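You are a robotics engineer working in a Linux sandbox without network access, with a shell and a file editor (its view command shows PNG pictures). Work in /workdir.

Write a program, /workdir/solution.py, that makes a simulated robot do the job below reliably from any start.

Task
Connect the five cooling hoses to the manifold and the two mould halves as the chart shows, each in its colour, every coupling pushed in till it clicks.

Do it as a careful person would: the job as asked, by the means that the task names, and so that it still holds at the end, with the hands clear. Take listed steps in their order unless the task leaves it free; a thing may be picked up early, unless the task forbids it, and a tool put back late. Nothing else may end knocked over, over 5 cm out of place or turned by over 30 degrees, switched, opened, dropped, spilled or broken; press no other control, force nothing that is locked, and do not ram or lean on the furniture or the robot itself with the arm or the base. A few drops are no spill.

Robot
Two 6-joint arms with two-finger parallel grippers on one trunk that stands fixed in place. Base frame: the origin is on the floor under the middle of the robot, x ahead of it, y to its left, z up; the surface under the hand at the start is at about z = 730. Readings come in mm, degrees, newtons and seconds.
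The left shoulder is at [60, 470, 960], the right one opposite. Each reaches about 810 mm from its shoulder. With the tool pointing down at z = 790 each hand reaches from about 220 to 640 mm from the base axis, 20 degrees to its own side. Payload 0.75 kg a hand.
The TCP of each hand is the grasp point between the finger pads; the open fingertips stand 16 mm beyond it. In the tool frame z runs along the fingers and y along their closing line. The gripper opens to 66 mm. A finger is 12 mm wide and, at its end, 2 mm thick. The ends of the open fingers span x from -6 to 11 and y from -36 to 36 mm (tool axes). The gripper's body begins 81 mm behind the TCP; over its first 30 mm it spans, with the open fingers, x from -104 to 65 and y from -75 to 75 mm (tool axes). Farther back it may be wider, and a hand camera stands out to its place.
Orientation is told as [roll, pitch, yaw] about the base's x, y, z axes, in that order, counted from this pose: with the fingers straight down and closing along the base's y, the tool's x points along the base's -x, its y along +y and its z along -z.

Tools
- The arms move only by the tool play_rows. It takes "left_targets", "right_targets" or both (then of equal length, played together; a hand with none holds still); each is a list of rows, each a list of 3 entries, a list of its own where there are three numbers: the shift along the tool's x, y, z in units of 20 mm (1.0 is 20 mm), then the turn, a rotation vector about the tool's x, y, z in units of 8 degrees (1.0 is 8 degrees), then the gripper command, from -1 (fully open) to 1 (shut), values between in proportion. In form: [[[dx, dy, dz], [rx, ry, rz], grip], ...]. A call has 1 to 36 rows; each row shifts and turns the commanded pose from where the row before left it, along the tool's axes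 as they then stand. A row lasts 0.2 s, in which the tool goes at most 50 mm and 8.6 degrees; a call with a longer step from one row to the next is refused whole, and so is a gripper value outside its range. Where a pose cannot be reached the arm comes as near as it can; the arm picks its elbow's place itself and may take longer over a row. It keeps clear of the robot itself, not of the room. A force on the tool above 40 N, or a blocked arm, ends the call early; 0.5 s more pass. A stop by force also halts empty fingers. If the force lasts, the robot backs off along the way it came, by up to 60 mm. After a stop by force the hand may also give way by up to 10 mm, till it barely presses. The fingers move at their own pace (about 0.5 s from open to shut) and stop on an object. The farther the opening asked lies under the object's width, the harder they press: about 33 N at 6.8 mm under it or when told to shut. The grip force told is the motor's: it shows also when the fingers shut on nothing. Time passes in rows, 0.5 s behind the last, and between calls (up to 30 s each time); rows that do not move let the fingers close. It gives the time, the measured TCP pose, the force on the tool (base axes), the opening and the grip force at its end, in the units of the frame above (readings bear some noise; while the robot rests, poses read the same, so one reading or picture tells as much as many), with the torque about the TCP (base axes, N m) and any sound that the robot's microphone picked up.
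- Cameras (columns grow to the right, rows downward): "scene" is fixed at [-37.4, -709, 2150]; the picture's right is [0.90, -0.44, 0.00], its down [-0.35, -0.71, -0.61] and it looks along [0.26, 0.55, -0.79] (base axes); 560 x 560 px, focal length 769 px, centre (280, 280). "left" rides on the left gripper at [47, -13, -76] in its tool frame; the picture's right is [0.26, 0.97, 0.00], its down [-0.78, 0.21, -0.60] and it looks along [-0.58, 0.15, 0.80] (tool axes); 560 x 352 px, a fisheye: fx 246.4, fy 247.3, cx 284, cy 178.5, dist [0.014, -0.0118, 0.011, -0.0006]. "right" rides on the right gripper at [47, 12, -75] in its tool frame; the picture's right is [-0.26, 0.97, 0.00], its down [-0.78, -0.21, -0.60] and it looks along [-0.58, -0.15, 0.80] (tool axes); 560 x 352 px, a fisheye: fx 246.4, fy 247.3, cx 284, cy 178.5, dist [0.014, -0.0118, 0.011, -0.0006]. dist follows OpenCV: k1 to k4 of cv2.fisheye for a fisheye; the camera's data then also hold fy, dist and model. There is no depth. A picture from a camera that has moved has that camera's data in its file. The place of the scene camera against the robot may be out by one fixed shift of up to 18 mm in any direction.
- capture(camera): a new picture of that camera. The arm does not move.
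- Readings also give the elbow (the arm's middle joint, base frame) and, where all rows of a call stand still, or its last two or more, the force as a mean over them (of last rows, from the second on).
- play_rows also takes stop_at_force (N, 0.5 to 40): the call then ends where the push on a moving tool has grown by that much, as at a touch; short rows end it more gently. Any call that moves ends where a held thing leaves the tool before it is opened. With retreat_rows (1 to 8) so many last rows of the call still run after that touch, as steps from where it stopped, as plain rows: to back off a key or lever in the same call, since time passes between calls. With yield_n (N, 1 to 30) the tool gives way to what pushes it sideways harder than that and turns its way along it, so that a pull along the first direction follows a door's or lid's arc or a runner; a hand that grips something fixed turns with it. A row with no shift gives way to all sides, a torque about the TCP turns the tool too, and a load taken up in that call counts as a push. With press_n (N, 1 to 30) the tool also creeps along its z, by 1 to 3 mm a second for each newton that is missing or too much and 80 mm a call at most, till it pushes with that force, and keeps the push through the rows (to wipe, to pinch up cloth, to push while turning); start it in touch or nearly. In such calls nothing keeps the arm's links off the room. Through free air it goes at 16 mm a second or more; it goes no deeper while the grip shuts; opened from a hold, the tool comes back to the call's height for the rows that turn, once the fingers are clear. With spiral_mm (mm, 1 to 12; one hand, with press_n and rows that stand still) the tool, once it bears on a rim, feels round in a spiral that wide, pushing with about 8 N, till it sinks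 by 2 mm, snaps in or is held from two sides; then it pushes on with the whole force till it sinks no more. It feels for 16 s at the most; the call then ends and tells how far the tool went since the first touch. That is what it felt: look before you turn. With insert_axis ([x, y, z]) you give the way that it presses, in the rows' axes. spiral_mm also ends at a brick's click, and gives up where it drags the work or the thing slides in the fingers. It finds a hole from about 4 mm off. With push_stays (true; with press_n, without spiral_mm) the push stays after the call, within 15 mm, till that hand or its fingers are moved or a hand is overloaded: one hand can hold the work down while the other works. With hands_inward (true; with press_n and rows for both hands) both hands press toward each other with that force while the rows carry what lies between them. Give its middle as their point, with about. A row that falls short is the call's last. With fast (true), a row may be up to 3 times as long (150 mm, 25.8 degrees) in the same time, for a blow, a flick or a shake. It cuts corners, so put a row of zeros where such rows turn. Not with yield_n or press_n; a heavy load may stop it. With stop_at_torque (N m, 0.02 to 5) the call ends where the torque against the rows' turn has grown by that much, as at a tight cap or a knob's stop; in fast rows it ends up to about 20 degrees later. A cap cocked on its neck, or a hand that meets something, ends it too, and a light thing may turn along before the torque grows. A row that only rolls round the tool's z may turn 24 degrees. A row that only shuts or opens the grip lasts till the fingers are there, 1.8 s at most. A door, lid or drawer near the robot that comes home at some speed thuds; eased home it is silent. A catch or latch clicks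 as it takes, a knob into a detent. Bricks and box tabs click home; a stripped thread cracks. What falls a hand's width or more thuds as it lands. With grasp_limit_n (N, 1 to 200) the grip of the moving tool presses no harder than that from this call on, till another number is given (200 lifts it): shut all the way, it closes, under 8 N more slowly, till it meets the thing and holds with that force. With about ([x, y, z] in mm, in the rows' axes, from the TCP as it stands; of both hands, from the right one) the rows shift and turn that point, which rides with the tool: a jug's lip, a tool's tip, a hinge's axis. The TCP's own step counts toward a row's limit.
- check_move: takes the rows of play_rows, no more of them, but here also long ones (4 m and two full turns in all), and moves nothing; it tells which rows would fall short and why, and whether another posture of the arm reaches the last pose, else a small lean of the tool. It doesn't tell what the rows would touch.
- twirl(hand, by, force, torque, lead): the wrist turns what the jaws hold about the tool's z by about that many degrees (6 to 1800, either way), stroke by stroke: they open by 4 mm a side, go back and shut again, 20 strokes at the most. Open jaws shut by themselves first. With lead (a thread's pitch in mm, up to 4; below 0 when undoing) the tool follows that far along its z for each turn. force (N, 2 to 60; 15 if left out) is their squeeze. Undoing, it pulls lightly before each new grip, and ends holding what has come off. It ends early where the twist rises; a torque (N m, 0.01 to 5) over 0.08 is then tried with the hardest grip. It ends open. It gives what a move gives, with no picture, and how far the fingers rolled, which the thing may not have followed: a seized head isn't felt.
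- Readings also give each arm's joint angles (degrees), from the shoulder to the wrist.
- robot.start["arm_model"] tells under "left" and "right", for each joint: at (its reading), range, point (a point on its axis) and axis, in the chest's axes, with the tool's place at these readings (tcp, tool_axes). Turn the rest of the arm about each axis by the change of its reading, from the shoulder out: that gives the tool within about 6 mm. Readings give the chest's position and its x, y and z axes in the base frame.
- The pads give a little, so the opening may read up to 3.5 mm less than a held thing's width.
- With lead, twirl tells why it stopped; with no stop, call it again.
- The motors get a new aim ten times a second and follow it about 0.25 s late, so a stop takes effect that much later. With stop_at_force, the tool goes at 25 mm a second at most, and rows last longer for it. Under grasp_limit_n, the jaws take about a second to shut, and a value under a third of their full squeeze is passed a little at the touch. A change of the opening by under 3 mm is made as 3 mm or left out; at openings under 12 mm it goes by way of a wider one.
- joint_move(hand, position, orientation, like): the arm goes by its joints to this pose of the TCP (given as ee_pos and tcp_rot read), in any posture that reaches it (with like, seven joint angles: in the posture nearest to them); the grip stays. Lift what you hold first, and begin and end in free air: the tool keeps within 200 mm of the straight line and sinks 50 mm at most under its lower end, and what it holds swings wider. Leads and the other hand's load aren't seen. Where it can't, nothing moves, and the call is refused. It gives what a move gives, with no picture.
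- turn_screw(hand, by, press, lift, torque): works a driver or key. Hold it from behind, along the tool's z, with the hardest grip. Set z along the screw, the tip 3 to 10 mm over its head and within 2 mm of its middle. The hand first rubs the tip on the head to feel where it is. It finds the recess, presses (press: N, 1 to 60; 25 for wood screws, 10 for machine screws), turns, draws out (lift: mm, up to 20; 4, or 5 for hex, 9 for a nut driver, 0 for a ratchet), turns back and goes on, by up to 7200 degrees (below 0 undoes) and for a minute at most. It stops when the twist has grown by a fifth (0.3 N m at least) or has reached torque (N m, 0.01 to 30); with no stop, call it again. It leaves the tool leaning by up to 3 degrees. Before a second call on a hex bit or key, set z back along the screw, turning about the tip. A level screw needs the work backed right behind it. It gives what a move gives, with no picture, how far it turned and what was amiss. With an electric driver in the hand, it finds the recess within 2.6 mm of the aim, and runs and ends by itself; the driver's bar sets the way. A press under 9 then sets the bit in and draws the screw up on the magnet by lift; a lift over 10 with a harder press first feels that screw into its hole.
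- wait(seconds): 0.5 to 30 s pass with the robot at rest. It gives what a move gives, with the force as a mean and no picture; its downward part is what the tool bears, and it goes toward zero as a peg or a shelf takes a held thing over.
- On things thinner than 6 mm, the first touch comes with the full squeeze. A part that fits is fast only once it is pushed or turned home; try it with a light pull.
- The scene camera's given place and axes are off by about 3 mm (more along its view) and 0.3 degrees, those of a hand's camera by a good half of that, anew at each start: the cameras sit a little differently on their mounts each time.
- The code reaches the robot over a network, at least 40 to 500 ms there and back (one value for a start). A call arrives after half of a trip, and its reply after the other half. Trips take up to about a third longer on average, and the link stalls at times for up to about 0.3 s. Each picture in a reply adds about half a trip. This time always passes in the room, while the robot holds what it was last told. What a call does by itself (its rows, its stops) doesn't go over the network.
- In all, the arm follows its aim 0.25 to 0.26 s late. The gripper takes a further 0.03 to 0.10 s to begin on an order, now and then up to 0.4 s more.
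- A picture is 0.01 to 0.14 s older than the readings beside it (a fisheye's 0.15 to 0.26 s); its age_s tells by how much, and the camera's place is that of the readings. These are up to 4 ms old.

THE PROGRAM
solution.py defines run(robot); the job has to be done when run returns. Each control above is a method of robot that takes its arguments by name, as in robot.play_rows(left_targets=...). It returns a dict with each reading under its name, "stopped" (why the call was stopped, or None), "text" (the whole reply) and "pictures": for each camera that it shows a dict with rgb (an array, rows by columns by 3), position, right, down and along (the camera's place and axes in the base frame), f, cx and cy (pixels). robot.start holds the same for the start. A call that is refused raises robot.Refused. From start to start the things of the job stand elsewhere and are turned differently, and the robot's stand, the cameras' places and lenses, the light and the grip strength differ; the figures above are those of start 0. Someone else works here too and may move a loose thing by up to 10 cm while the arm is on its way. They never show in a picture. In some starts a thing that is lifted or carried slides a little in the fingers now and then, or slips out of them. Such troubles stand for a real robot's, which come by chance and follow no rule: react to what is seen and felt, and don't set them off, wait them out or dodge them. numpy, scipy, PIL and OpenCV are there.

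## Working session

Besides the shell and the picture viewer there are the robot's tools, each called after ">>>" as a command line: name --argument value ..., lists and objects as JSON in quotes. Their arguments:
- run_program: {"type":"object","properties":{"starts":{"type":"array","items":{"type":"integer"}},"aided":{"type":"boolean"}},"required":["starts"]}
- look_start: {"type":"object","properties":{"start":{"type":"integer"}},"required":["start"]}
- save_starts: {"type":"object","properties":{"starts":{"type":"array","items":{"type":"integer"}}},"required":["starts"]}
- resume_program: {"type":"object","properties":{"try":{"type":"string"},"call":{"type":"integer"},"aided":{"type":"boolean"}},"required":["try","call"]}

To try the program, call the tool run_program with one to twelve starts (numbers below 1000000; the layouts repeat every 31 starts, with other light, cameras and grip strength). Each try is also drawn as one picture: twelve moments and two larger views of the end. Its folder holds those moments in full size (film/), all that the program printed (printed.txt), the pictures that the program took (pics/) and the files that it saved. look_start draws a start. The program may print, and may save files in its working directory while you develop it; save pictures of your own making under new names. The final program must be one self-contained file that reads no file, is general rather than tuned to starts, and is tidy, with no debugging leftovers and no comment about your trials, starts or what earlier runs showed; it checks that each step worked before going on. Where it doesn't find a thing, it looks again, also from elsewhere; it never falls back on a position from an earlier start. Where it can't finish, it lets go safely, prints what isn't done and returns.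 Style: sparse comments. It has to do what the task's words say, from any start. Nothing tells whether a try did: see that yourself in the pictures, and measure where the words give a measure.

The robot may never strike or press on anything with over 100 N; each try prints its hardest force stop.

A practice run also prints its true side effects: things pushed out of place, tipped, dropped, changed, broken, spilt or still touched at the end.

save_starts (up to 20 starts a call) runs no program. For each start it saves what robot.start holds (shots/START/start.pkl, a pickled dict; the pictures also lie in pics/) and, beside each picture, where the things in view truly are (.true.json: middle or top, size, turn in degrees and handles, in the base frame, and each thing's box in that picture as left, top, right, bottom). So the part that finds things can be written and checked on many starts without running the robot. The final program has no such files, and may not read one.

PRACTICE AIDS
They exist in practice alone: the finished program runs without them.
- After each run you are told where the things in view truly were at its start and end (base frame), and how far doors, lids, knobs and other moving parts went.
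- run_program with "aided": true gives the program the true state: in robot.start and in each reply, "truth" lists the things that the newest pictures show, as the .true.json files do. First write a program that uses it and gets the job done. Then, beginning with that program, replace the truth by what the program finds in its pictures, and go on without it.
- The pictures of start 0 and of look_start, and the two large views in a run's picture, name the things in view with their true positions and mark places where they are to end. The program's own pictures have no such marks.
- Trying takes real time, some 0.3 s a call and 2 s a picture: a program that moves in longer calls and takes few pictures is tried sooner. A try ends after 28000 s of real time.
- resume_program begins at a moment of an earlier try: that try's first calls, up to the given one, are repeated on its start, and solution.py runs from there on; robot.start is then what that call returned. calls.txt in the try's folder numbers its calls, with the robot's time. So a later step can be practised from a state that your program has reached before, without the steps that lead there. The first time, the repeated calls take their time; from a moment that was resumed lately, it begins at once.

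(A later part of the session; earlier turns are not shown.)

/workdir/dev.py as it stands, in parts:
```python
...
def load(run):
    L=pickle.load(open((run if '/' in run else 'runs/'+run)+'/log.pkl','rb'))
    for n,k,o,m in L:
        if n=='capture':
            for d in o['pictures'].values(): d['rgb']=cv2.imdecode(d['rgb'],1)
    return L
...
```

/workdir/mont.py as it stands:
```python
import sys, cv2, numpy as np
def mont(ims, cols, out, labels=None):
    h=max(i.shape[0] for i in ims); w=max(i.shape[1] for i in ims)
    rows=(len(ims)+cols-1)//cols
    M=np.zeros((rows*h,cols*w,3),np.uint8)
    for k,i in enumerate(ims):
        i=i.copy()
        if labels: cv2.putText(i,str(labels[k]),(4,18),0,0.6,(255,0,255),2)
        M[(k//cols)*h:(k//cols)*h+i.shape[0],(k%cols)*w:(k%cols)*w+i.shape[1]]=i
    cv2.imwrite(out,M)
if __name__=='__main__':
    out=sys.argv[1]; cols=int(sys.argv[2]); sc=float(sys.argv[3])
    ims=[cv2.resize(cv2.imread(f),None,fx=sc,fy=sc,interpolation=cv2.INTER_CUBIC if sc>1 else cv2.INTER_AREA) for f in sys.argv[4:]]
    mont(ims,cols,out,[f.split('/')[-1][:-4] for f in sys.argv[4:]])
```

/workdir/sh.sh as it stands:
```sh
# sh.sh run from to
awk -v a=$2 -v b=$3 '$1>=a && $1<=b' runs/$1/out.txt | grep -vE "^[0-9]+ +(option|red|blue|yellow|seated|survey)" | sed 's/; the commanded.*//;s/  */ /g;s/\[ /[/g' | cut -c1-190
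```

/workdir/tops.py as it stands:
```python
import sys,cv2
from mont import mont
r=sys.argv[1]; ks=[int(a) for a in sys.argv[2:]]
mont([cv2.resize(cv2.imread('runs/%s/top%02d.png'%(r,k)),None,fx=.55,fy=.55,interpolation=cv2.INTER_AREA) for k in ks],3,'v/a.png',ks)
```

```bash
cd /workdir && for r in 027_start62 027_start46 027_start45 027_start53; do grep -A7 -B1 -E "^[0-9]+ ferrule" runs/$r/out.txt | grep -E "ferrule|push|snap|^--" | cut -c1-100; done
```

```text
278 push 23 [13.7 -0.2 -0.7] [-21.9   0.1   1.8]
285 ferrule 8.2 [-1.9 -1.1  0.4 -0.  -0.5  0. ]
286 push 12 [-1.6  0.3 -0.8] [-17.2   4.6   1. ]
287 push 17 [-1.5  0.4 -1. ] [-26.1   7.9   1.3]
288 push 21 [-1.3  0.5 -0.8] [-26.6   6.3   1.5]
289    ** None snap
289 push 25 [3.4 0.8 1.7] [-24.3   1.4   2.5]
--
545 push 23 [13.3  0.2 -0.6] [-29.5   4.1  -0.4]
551 ferrule 8.5 [ 0.5  0.3 -0.1  0.3  0.1  0.1]
552 push 12 [ 1.2  0.9 -1. ] [-20.2   2.    4. ]
553    ** None snap
553 push 17 [6.3 0.  1.4] [-20.1   1.3   1.3]
--
749 push 23 [15.4 -0.1 -1.2] [-24.9  -7.3  -1.2]
754 ferrule 8.2 [-1.2 -0.3  0.2 -0.  -0.1 -0. ]
755 push 12 [-0.4  0.6  1.4] [-17.5  -7.7   0.4]
756 push 17 [0.4 1.8 0.5] [-20.3  -5.9   0.7]
757    ** None snap
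757 push 21 [ 5.  -0.4  1.1] [-20.3  -3.6   1.2]
139 push 23 [14.9 -0.3 -1.7] [-24.2   3.   -4.6]
145 ferrule 5.3 [-0.2  1.7 -0.3  0.2 -0.1  0.3]
146    ** None snap
146 push 12 [2.4 0.7 1.5] [-21.6  12.8   1.9]
--
364 push 23 [12.   1.  -1.2] [-17.8   0.4  -2.1]
369 ferrule 8.3 [-1.2 -0.  -0.3 -0.7 -0.7  0.1]
370 push 12 [-0.8 -0.6  0.3] [-16.9  -6.9   0.1]
371 push 17 [0.5 0.7 1.8] [-21.   -6.8   1.5]
372    ** None snap
372 push 21 [ 5.  -0.1  1.4] [-15.    2.2  -1.2]
--
418 push 23 [15.8  0.6 -0.5] [-19.5   1.8  -3.1]
422 ferrule 5.3 [-0.7  0.3 -0.2 -0.3 -0.5  0.1]
423    ** None snap
423 push 12 [3.3 1.1 0.5] [-14.1   1.3   1.3]
--
469 push 23 [12.   0.3  0.2] [-28.8   4.3   2.5]
476 ferrule 9.0 [ 1.2 -0.7  1.6 -0.2  0.3  0. ]
477 push 12 [ 1.9 -0.  -1.2] [-22.5   6.    5.9]
478 push 17 [ 2.1 -0.  -0.8] [-25.9   6.4   5.8]
479 push 21 [ 3.2 -0.3 -1.2] [-29.5   5.1   3.8]
480 push 25 [6.9 0.6 0.6] [-25.    2.2   3.5]
481    ** None snap
481 push 28 [12.9  1.3  2.1] [-24.5  -0.2   6.8]
--
641 push 23 [13.8  0.1 -0.9] [-26.2  -5.2  -1.5]
647 ferrule 8.7 [-0.  -0.3  0.8 -0.2  0.3 -0.2]
648 push 12 [ 0.5 -0.4  0.7] [-17.9  -7.5   0.7]
649 push 17 [ 2.1 -0.  -0.1] [-18.5  -3.1   2.2]
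650    ** None snap
650 push 21 [6.1 0.6 1.3] [-19.9  -2.7   1.3]
73 push 23 [12.6 -0.4 -1.6] [-19.    1.7   0. ]
79 ferrule 9.0 [ 0.5 -0.1  0.4 -0.4  0.1 -0.1]
80 push 12 [ 2.4 -0.6  2. ] [-12.6   3.3   0.6]
81    ** None snap
81 push 17 [ 7.  -0.2  2.8] [-13.8  -0.7  -1.8]
--
484 push 23 [20.4  0.   1.3] [-16.4  -1.6  -0.9]
491 ferrule 8.8 [ 1.2 -0.6  1.5 -0.2  0.4 -0.2]
492 push 12 [ 2.7 -1.1 -0.6] [-14.9   4.3   1.7]
493 push 17 [ 3.5 -1.   0.1] [-24.6   9.7   2.5]
494    ** None snap
494 push 21 [ 7.9 -0.7  1.1] [-20.1   1.5   0.2]
--
697 ferrule 5.5 [-1.1  0.7  0.2  0.3  0.1  0.2]
698 push 12 [1.2 1.2 1.4] [-16.6  -5.3  -0.5]
699 push 17 [2.7 1.3 0.5] [-20.9  -6.2   1. ]
700 push 21 [ 3.   2.9 -0.2] [-25.8  -8.4  -0.3]
701 push 25 [ 3.1  2.7 -0.9] [-24.1  -1.5  -0.8]
702 push 28 [ 1.   3.4 -2.1] [-2.9 -1.9  2. ]
704 push 12 [2.8 1.7 1.1] [-17.8  -5.2   2.3]
94 push 23 [12.2  0.3 -1.1] [-28.4  -5.8  -2.3]
100 ferrule 8.4 [-0.9  0.8  0.7 -0.  -0.2  0.1]
101 push 12 [-0.6  1.3  0. ] [-15.6  -6.2   0.9]
102 push 17 [-0.3  1.7  0.3] [-21.3  -6.9   1.1]
103 push 21 [ 0.6  1.7 -0. ] [-21.   -2.4   0.1]
104 push 25 [0.7 1.7 0.1] [-24.3  -1.5  -0.5]
105 push 28 [1.4 1.2 0.3] [-26.6  -2.5  -0.4]
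107 push 12 [1.  2.4 2.4] [-22.3 -11.4   7.1]
108 push 17 [1.2 2.6 2.2] [-24.4  -7.9   6.4]
--
132 ferrule 5.3 [-1.   0.9 -0.6 -0.2 -0.   0.1]
133 push 12 [ 1.  -0.9 -0.8] [-16.4  -6.5   0.5]
134    ** None snap
134 push 17 [5.7 0.5 2.1] [-19.7  -4.9   0.3]
```

```bash
cd /workdir && python3 tops.py 027_start62 1 2 3 4 5 7 8 9 10 11 12 13 14 15 16 && cp v/a.png v/b.png && python3 tops.py 027_start45 1 2 3 4 5 6 7 8 9 10 11 12 13 14
```

```text
(no output)
```

View /workdir/v/b.png

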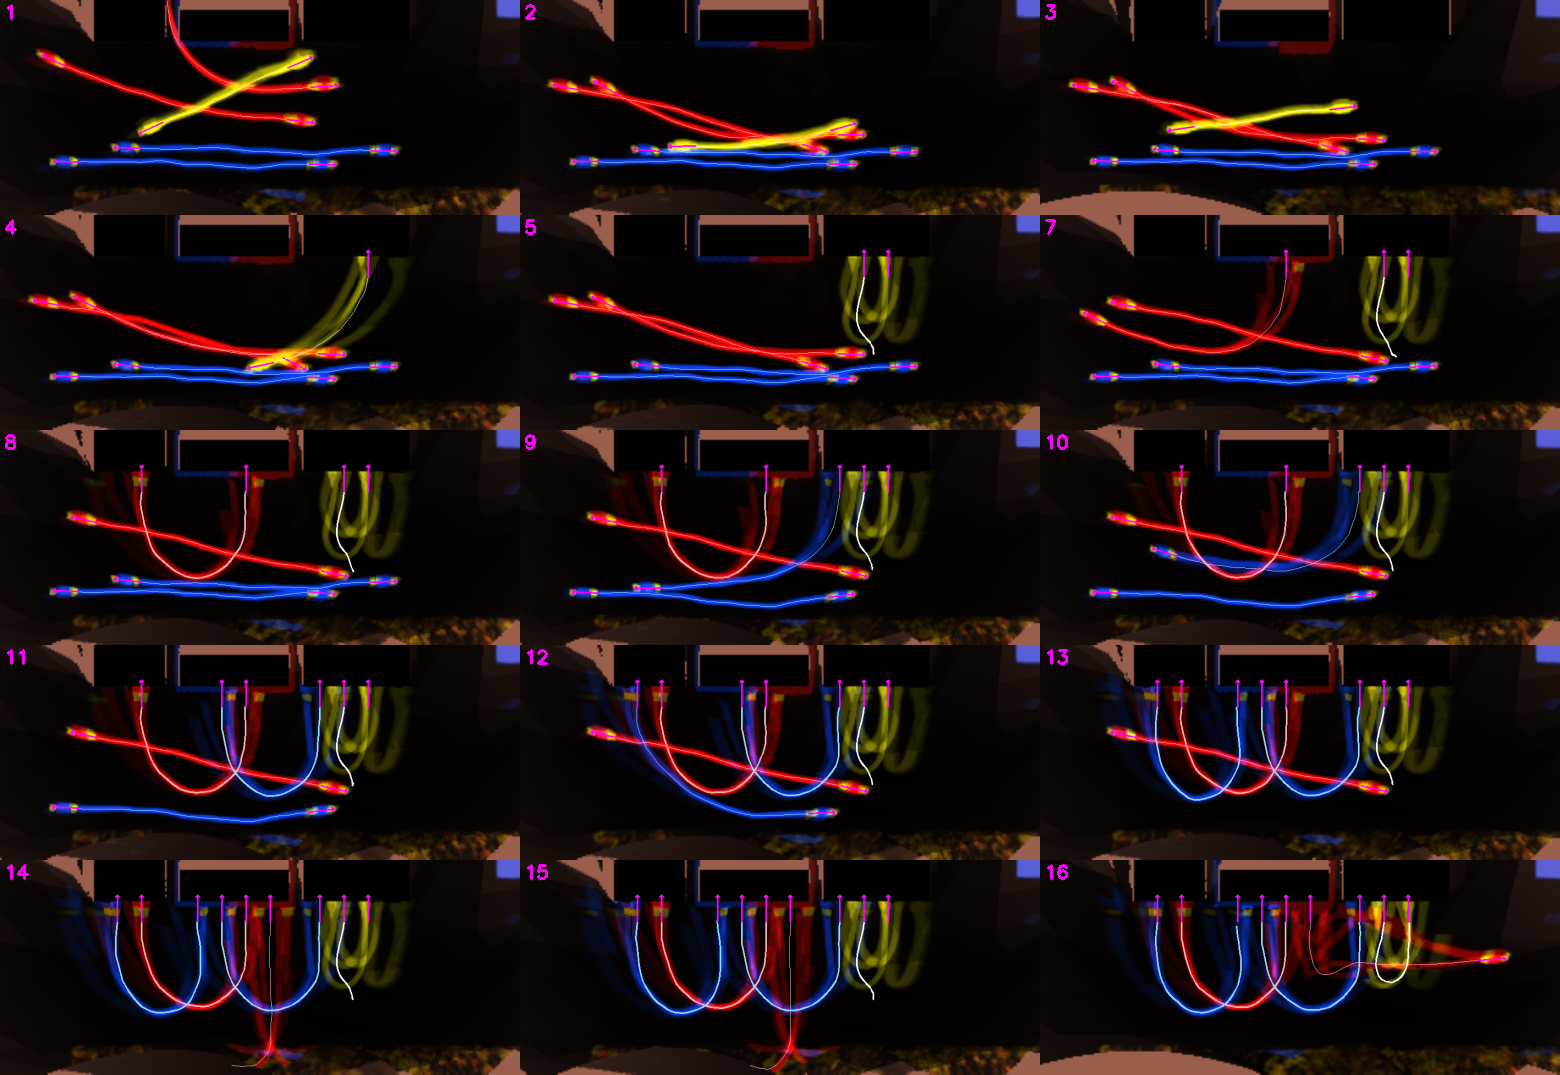

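View /workdir/v/a.png

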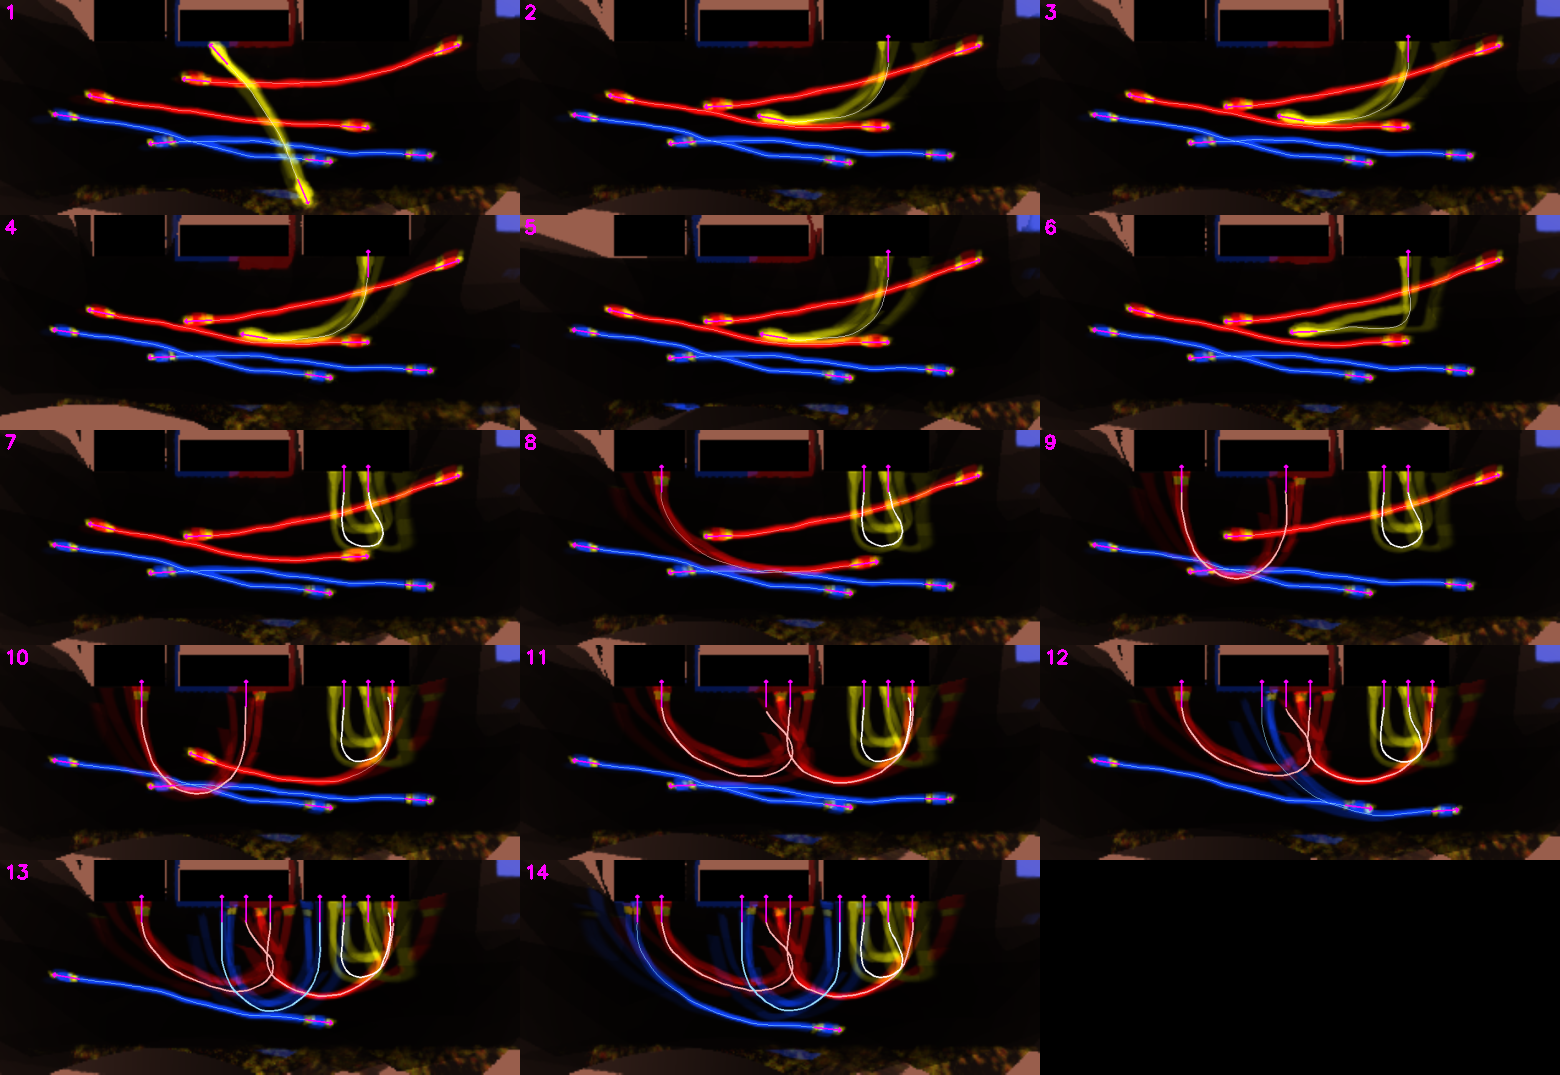

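```bash
cd /workdir && sh sh.sh 027_start45 90 224 | cut -c1-200; sh sh.sh 027_start62 219 230 | cut -c1-200; sh sh.sh 027_start62 658 715 | cut -c1-200
```

```text
96 PLUG yellow D right [-138.9 -248.3 12.8 79.3 34.2 14. ] 30.0 cpu 32
99 hover [-132. -243.8 9.1] [6.5 -1.2 -1.2] 80 -1 m 1.05 TRUE [-8.4 3.2 -0.8] tilt 90
101 hover [-132.5 -242.6 9.6] [-0.5 1.2 0.5] 80 -1 m 1.01 TRUE [-7.9 2.1 -1.3] tilt 90
106 down 5.0 [3.7 0.9 16.6 0.2 1.1 -0.6] [-2.7 -3.6 1.6]
107 down 2.0 [4.1 4.7 22.4 0.5 1.6 -0.8] [-6.9 -9.1 3.6]
108 SETBACK the fingers came down on something
113 seats E [-12.6 -3.7 0.2] 1.05
125 SHIFT yellow 1 left False [-132.6 -383.8 21.5 -69.9 32.9 0. ] 22.0 by [-129.1 -393.3 85. -69.9 20. 0. ] to [-120. -445. 30. -84.9 20. 0. ] cpu 46
128 hover hose [0. 0. -0.] 0.90
130 hover hose [0. 0. -0.] 0.87
135 down 5.0 [1.1 2.8 8. 0.2 0.4 0.2] [-4. 5. 3.]
136 down 2.0 [1.7 0.6 6.1 0. 0.4 0.3] [-3.2 4.5 2. ]
137 down -1.0 [2. -0. 2.8 0.2 0.4 0.2] [-3. 4.5 3.8]
138 down -4.0 [2.8 -1.9 0.9 0.1 0.4 0.2] [-3.5 3.7 4. ]
139 shut 6.1 [2.8 -2.2 0.6 0.3 0.6 0.1] [-3.1 3.9 2.6]
140 carry 0 [18. -0.7 9.4] [18. -20.3 -9.5] 6.1
143 SETBACK the hose is caught
148 seats E [-14.9 -3.4 0.2] 1.05
160 PLUG yellow D right [-143.5 -254.9 13.4 80.6 34.2 20. ] 30.0 cpu 61
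163 hover [-143.6 -249.4 8.6] [0.1 -0.9 -1.6] 82 -2 m 1.06 TRUE [-0.8 5.5 -0.5] tilt 90
165 hover [-143. -248.6 8.5] [0.6 0.8 -0.2] 82 -2 m 1.05 TRUE [-1.4 4.8 -0.3] tilt 90
170 down 5.0 [4.3 2.3 20.3 0.5 1.7 -0.6] [-6.6 -9.1 1.8]
171 down 2.0 [5.7 7.5 27.3 0.8 2.5 -1.2] [3.8 4.3 -2.8]
172 SETBACK the fingers came down on something
177 seats E [-14.7 -0.8 0.2] 1.05
189 SHIFT yellow 1 right False [-130.7 -406.8 25.5 122.1 11.3 0. ] 22.0 by [-103.7 -449.7 85. 122.1 20. 0. ] to [-120. -460. 30. 92.1 20. 0. ] cpu 74
192 hover hose [0.8 0.5 -0. ] 0.89
194 hover hose [-0. -0. 0.] 0.89
199 down 5.0 [2.3 1.5 10.1 -0.2 0.6 -0.5] [-1.4 -2.7 1.7]
200 down 2.0 [1. 0.7 5.8 -0.3 0.4 -0.2] [-1.3 -1.5 2.3]
201 down -1.0 [0.6 1.1 2.1 -0.2 0.4 -0.1] [-5.9 -4.7 2.9]
202 down -4.0 [-0. 1.1 -1.6 -0.2 0.3 0. ] [-2.2 -4.3 1.8]
203 shut 5.5 [-0.3 0.6 -2.6 -0.2 0.2 0.2] [-2.4 -3.8 2.5]
204 carry 0 [-0.7 1.8 -2.6] [3.1 4.3 -3.4] 6.1
205 carry 1 [-9.2 5. 2.9] [3.9 7.9 -1.9] 6.1
206 carry 2 [6.2 -1.8 0.2] [6.1 6.3 -4.2] 6.1
224 PLUG yellow D right [-135.9 -274.5 12.3 91.2 19.7 -7. ] 25.0 cpu 88
219 PLUG red 3 left [-194.6 -314.2 10.1 -107.3 22.8 0. ] 21.0 cpu 77
222 hover [-196.6 -321.9 7.7] [0.3 -0.2 -2.9] -107 1 m 1.06 TRUE [-5.1 0.6 0.1] tilt 92
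224 hover [-196.8 -322.5 7.5] [-0.1 -0.6 -0.2] -107 2 m 1.04 TRUE [-5. 1.1 0.3] tilt 92
227 down 5.0 [3.7 2.7 6.7 0.4 0. 0.1] [-3.7 6.5 4. ]
228 down 2.0 [5.2 0.5 6.6 0.2 0. 0.3] [-4.4 8.8 7.4]
229 SETBACK the fingers came down on something
658 SHIFT red 1 left False [-269.2 -275.5 3. 156.8 11.1 0. ] 22.0 by [-222.6 -295.5 85. 156.8 20. 0. ] to [-195. -355. 30. 261.8 20. 0. ] cpu 147
661 hover hose [-0.6 -1.4 0. ] 0.49
663 hover hose [-0. -0. 0.] 0.43
663 SETBACK it is not where it was
668 seats 1 [-12.9 0.2 -0. ] 1.05 A [-12.7 1.7 -0. ] 1.05 B [-12.7 0.6 -0. ] 1.06
671 seats 1 [-12.6 0.7 -0.1] 1.05 2 [-12.6 0.6 -0. ] 1.05 3 [-13. 0.8 0. ] 1.06 4 [-12.7 0.6 0. ] 1.06
674 seats C [-13.4 1.2 -0.1] 1.05 D [-13.3 1.5 0.1] 1.05 E [-13.7 -0.7 0.2] 1.05
686 SHIFT red 1 left False [-233.5 -278. 17.8 180. 2. 0. ] 22.0 by [-191.6 -278. 85. 180. 20. 0. ] to [-60. -325. 30. 255. 20. 0.] cpu 152
689 hover hose [-0. -0.5 0. ] 0.88
691 hover hose [-0. -0. 0.] 0.87
694 down 5.0 [-0.1 -0.8 6.2 -0.4 -0.2 0.1] [0.4 -1.4 1. ]
695 down 2.0 [-1.1 -1.5 3.1 -0. -0. 0.4] [0. -1.3 2.5]
696 down -1.0 [-0.2 -0.7 0.1 -0.2 -0.2 0.1] [-2.4 4. 2.1]
697 shut 6.1 [-0.2 -0.4 -0.2 -0.1 -0.2 -0. ] [-3.6 5. 2.1]
698 carry 0 [-1. 0.1 -4.2] [0.1 -0.9 -4.8] 6.1
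699 carry 1 [-6.3 -4.4 5. ] [-7.7 6.3 1.7] 6.1
700 carry 2 [-2.8 -1.8 -0.6] [-10.4 5.9 0.7] 6.1
715 PLUG red F right [-104.3 -605.3 10.9 -86.5 13.4 0. ] 30.0 cpu 158
```

```bash
cd /workdir && ls runs/027_start45 | head -30; sed -n '100,112p' runs/027_start45/calls.txt | cut -c1-400; cat t5.py; python3 - <<'E'
import pickle,numpy as np
np.set_printoptions(precision=1,suppress=True,linewidth=200)
L=pickle.load(open('/workdir/runs/027_start45/log.pkl','rb'))
for n in list(range(98,109))+list(range(163,173))+list(range(227,237)):
    name,k,o,st=L[n]
    if name=='capture': continue
    a=st['arms']['right']
    print(n,name,k,o['stopped'],o['right_ee_pos'],o['right_joint angles'],np.degrees(a['aim']),np.degrees(a['sag']),o['right_elbow'],o['left_elbow'],o['left_ee_pos'])
print(L[0][2]['arm_model']['right']['range'])
E
```

```text
calls.txt
film
film.png
log.pkl
out.txt
pics
printed.txt
solution.py
top01.png
top02.png
top03.png
top04.png
top05.png
top06.png
top07.png
top08.png
top09.png
top10.png
top11.png
top12.png
top13.png
top14.png
100 172.6 s play_rows
101 172.8 s capture
102 174.2 s play_rows
103 175.3 s play_rows
104 176.4 s play_rows
105 177.4 s play_rows
106 179.2 s play_rows
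107 180.8 s play_rows
108 181.9 s play_rows
109 182.7 s play_rows
110 186.0 s play_rows
111 190.3 s play_rows
112 192.0 s play_rows
exec(open('dev.py').read())
import re
def rawlog(run): return pickle.load(open('runs/'+run+'/log.pkl','rb'))
def view_at(L,i):
    """View of log entry i, placed with the calibration that the run had after it."""
    st=L[0][2]; cal=Calibration({h:Chain(st['arm_model'][h],np.array(st['chest position'])) for h in SIDES})
    vars(cal).update(L[min(i+1,len(L)-1)][3]['cal'])
    j=i
    while L[j][0]=='capture': j-=1
    side=L[i][1]['camera']; a=Arm(side,cal,L[j][2]); d=dict(L[i][2]['pictures'][side]); d['rgb']=cv2.imdecode(d['rgb'],1)
    v=View(d,a.told,a.opening); v.rgb=d['rgb']; v.side=side; v.truth=L[i][2].get('truth'); v.cal=cal; v.arm=a
    return cal.place(v,side,a.q).mind_blocks()
if __name__=='__main__':
  D=[]
  for run in sys.argv[1:]:
    L=rawlog(run); base=L[0][3]['base']; colour='red'; socket='B'
    for l in open('runs/%s/out.txt'%run):
        w=l.split()
        if len(w)>2 and w[1]=='PLUG': colour,socket=w[2],w[3]
        if len(w)>2 and w[1]=='held':
            n=[float(x) for x in re.findall(r'-?\d+\.?\d*',l)]; i=int(w[0])-base
            j=i
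            while L[j][0]=='capture': j-=1
            D.append(dict(run=run,call=int(w[0]),colour=colour,socket=socket,taken=np.array(n[4:7]),pitch=round(n[8]),L=[(L[0][0],L[0][1],{k:v for k,v in L[0][2].items() if k!='pictures'},L[0][3]),L[j],L[i],(0,0,0,L[min(i+1,len(L)-1)][3])]))
    print(run,len(D))
  pickle.dump(D,open('/tmp/held.pkl','wb'))
98 play_rows {'right_targets': 9} None [378.4, 85.7, 806.3] [51.8, 54.2, 0.0, 60.5, 41.2, 45.4, -42.2] [ 51.5  54.6  61.5  41.8  44.8 -43.1] [-0.2 -0.1 -0.3  0.3  0.1 -0.1] [232.0, -251.8, 1087.0] [2.2, 467.0, 1260.1] [283.3, 476.7, 957.5]
100 play_rows {'right_targets': 4} None [379.3, 101.9, 773.9] [52.9, 62.5, 0.0, 49.2, 36.8, 49.2, -37.9] [ 53.   62.9  49.1  37.   49.2 -37.8] [-0.1 -0.1  0.7  0.6 -0.6 -0.9] [237.2, -236.0, 1046.0] [2.2, 467.0, 1260.1] [283.2, 476.7, 957.4]
102 play_rows {'right_targets': 3} None [379.9, 103.8, 776.5] [52.9, 63.1, 0.0, 47.4, 36.4, 50.6, -36.8] [ 53.   63.4  47.6  36.6  50.4 -37. ] [-0.1 -0.  -0.1  0.2  0.1 -0. ] [238.1, -235.2, 1043.1] [2.2, 467.0, 1260.1] [283.2, 476.8, 957.4]
103 play_rows {'right_targets': 2} None [380.1, 103.5, 775.2] [52.9, 63.5, 0.0, 46.9, 36.0, 51.0, -36.6] [ 53.2  63.6  47.6  36.5  50.  -37.3] [-0.1 -0.3  0.4  0.2 -0.3 -0.3] [237.9, -235.1, 1041.0] [2.2, 467.0, 1260.1] [283.1, 476.8, 957.4]
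104 play_rows {'right_targets': 2} None [378.8, 103.6, 772.1] [52.9, 63.5, 0.0, 47.6, 36.6, 50.3, -37.1] [ 53.3  62.4  48.4  37.   49.5 -37.5] [ 0.1 -0.3  0.8  0.6 -0.8 -0.6] [237.9, -235.1, 1041.0] [2.2, 467.0, 1260.1] [283.1, 476.8, 957.4]
105 play_rows {'right_targets': 2} None [379.4, 105.5, 774.8] [53.1, 63.4, 0.0, 47.1, 36.2, 50.3, -36.7] [ 53.4  62.3  47.7  36.6  49.6 -37.2] [ 0.1 -0.5  0.5  0.3 -0.7 -0.4] [237.1, -234.0, 1040.8] [2.2, 467.0, 1260.1] [283.0, 476.8, 957.4]
106 play_rows {'right_targets': 5} None [380.0, 117.4, 773.1] [53.7, 66.1, 0.0, 42.4, 35.6, 50.8, -35.4] [ 54.   65.9  43.3  36.   50.1 -35.9] [ 0.1 -0.6  0.8  0.4 -0.7 -0.5] [237.1, -230.1, 1027.1] [2.2, 467.0, 1260.1] [282.7, 477.0, 957.5]
107 play_rows {'right_targets': 5} None [380.2, 121.1, 778.9] [53.8, 66.1, 0.0, 41.3, 35.5, 51.3, -35.1] [ 54.2  65.9  42.4  35.9  50.2 -35.6] [ 0.1 -0.6  0.8  0.4 -0.7 -0.5] [236.0, -229.1, 1026.9] [2.2, 467.0, 1260.1] [282.7, 477.0, 957.5]
108 play_rows {'right_targets': 2} None [381.4, 121.7, 780.2] [53.9, 66.1, 0.0, 41.1, 35.2, 51.1, -35.1] [ 54.2  64.9  41.8  35.8  50.6 -35.5] [ 0.1 -0.6  0.8  0.4 -0.7 -0.5] [236.0, -229.1, 1026.9] [2.2, 467.0, 1260.1] [282.7, 477.0, 957.5]
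164 play_rows {'right_targets': 4} None [377.4, 96.7, 779.1] [51.0, 63.9, 0.0, 46.8, 42.3, 55.2, -41.4] [ 51.2  63.8  47.4  42.4  54.8 -41.2] [ 0.1 -0.4  0.5  0.4 -0.5 -0.5] [246.0, -240.1, 1039.1] [3.8, 467.2, 1261.2] [283.9, 477.3, 960.5]
166 play_rows {'right_targets': 3} None [378.5, 96.1, 778.1] [50.9, 64.3, 0.0, 45.8, 41.4, 55.9, -39.7] [ 50.7  64.1  46.9  42.   55.2 -40.3] [ 0.  -0.5  0.7  0.2 -0.4  0.1] [247.1, -239.9, 1036.2] [3.8, 467.2, 1261.2] [284.0, 477.3, 960.6]
167 play_rows {'right_targets': 2} None [375.8, 93.1, 769.5] [50.9, 64.4, 0.0, 47.5, 42.3, 55.0, -40.9] [ 51.2  64.3  47.6  42.6  54.9 -41. ] [-0.  -0.7  1.2  0.7 -0.7 -0.6] [247.1, -239.9, 1036.2] [3.8, 467.2, 1261.2] [284.0, 477.4, 960.6]
168 play_rows {'right_targets': 2} None [378.6, 98.3, 780.7] [51.0, 64.3, 0.0, 45.5, 41.8, 55.9, -40.5] [ 51.3  64.4  45.5  42.   55.5 -40.4] [ 0.1 -0.6 -0.2  0.2 -0.1 -0.2] [245.9, -240.0, 1035.9] [3.8, 467.2, 1261.2] [284.1, 477.4, 960.7]
169 play_rows {'right_targets': 2} None [377.9, 97.4, 778.5] [51.1, 64.5, 0.0, 45.3, 41.2, 56.1, -39.4] [ 51.3  64.6  46.4  42.   55.3 -40.2] [ 0.1 -0.4  0.1  0.2 -0.2  0.1] [246.0, -239.0, 1034.8] [3.8, 467.2, 1261.2] [284.1, 477.4, 960.7]
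170 play_rows {'right_targets': 5} None [376.9, 110.7, 778.7] [51.8, 66.5, 0.0, 41.8, 41.8, 55.5, -39.2] [ 52.1  66.2  42.4  42.3  54.9 -39.8] [ 0.  -0.3  0.7  0.8 -0.6 -0.8] [245.1, -235.2, 1024.9] [2.9, 467.1, 1261.0] [284.1, 477.5, 960.8]
171 play_rows {'right_targets': 5} None [378.0, 115.7, 785.7] [52.1, 66.5, 0.0, 40.7, 41.5, 55.5, -38.8] [ 52.2  65.2  41.6  42.1  55.1 -39.5] [ 0.  -0.3  0.7  0.8 -0.6 -0.8] [243.9, -233.9, 1025.0] [2.9, 467.1, 1261.0] [284.0, 477.5, 960.8]
172 play_rows {'right_targets': 2} None [378.6, 116.9, 787.2] [52.1, 66.4, 0.0, 40.7, 41.9, 55.2, -39.0] [ 52.3  65.2  41.   42.3  54.9 -39.6] [ 0.  -0.3  0.7  0.8 -0.6 -0.8] [243.9, -233.9, 1025.0] [2.9, 467.1, 1261.0] [284.0, 477.5, 960.8]
228 play_rows {'right_targets': 4} None [372.3, 81.8, 778.7] [57.7, 55.8, 0.0, 57.6, 12.6, 44.6, -37.8] [ 57.2  55.9  58.   13.4  44.1 -38.7] [-0.1 -0.3  0.1  0.3  0.  -0.2] [209.8, -232.0, 1079.9] [3.0, 468.0, 1260.0] [285.3, 475.8, 961.5]
230 play_rows {'right_targets': 3} None [374.1, 81.3, 776.7] [57.5, 56.2, 0.0, 57.0, 12.7, 45.0, -38.7] [ 57.1  56.3  57.4  13.5  44.7 -39.4] [-0.3 -0.3  0.6  0.7 -0.4 -0.9] [212.1, -232.0, 1076.9] [3.0, 468.0, 1260.0] [285.3, 475.9, 961.6]
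231 play_rows {'right_targets': 2} None [373.7, 81.7, 775.8] [57.5, 56.4, 0.0, 56.8, 12.9, 45.2, -38.7] [ 57.6  56.5  57.1  13.5  44.7 -39.1] [-0.2 -0.5  0.7  0.7 -0.4 -0.7] [212.0, -230.9, 1076.1] [3.0, 468.0, 1260.0] [285.2, 475.9, 961.5]
232 play_rows {'right_targets': 5} None [376.5, 88.7, 760.6] [57.6, 59.8, 0.0, 53.0, 12.9, 45.4, -38.6] [ 57.9  59.8  53.8  13.1  44.6 -38.6] [-0.2 -0.4  0.7  0.6 -0.5 -0.5] [215.0, -225.9, 1059.0] [3.0, 468.0, 1260.0] [285.0, 475.9, 961.5]
233 play_rows {'right_targets': 2} None [376.9, 89.0, 757.1] [57.6, 60.4, 0.0, 52.5, 12.9, 45.4, -38.5] [ 57.9  60.4  53.2  13.1  44.6 -38.6] [-0.2 -0.4  0.7  0.6 -0.5 -0.5] [214.8, -224.9, 1056.2] [3.0, 468.0, 1260.0] [284.9, 475.9, 961.4]
234 play_rows {'right_targets': 2} None [377.1, 89.7, 755.1] [57.6, 60.8, 0.0, 52.1, 12.9, 45.4, -38.5] [ 57.9  61.   52.5  13.1  44.7 -38.5] [-0.2 -0.4  0.7  0.6 -0.5 -0.5] [216.1, -223.9, 1053.9] [3.0, 468.0, 1260.0] [284.9, 476.0, 961.4]
235 play_rows {'right_targets': 2} None [378.4, 91.8, 755.0] [57.6, 61.4, 0.0, 51.1, 12.8, 45.7, -38.5] [ 58.   61.6  51.8  13.1  44.7 -38.4] [-0.2 -0.4  0.7  0.6 -0.5 -0.5] [216.0, -222.9, 1052.1] [3.0, 468.0, 1260.0] [284.8, 476.0, 961.4]
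236 play_rows {'right_targets': 2} None [378.9, 93.6, 755.8] [57.7, 61.6, 0.0, 50.4, 12.9, 45.9, -38.4] [ 57.7  61.5  51.4  13.4  45.3 -38.9] [-0.2 -0.4  0.7  0.6 -0.5 -0.5] [216.0, -223.0, 1050.0] [3.0, 468.0, 1260.0] [284.9, 476.1, 961.2]
[[-175.0, 175.0], [-104.0, 70.0], [0.0, 0.0], [2.0, 178.0], [-175.0, 175.0], [-105.0, 126.0], [-175.0, 175.0]]
```

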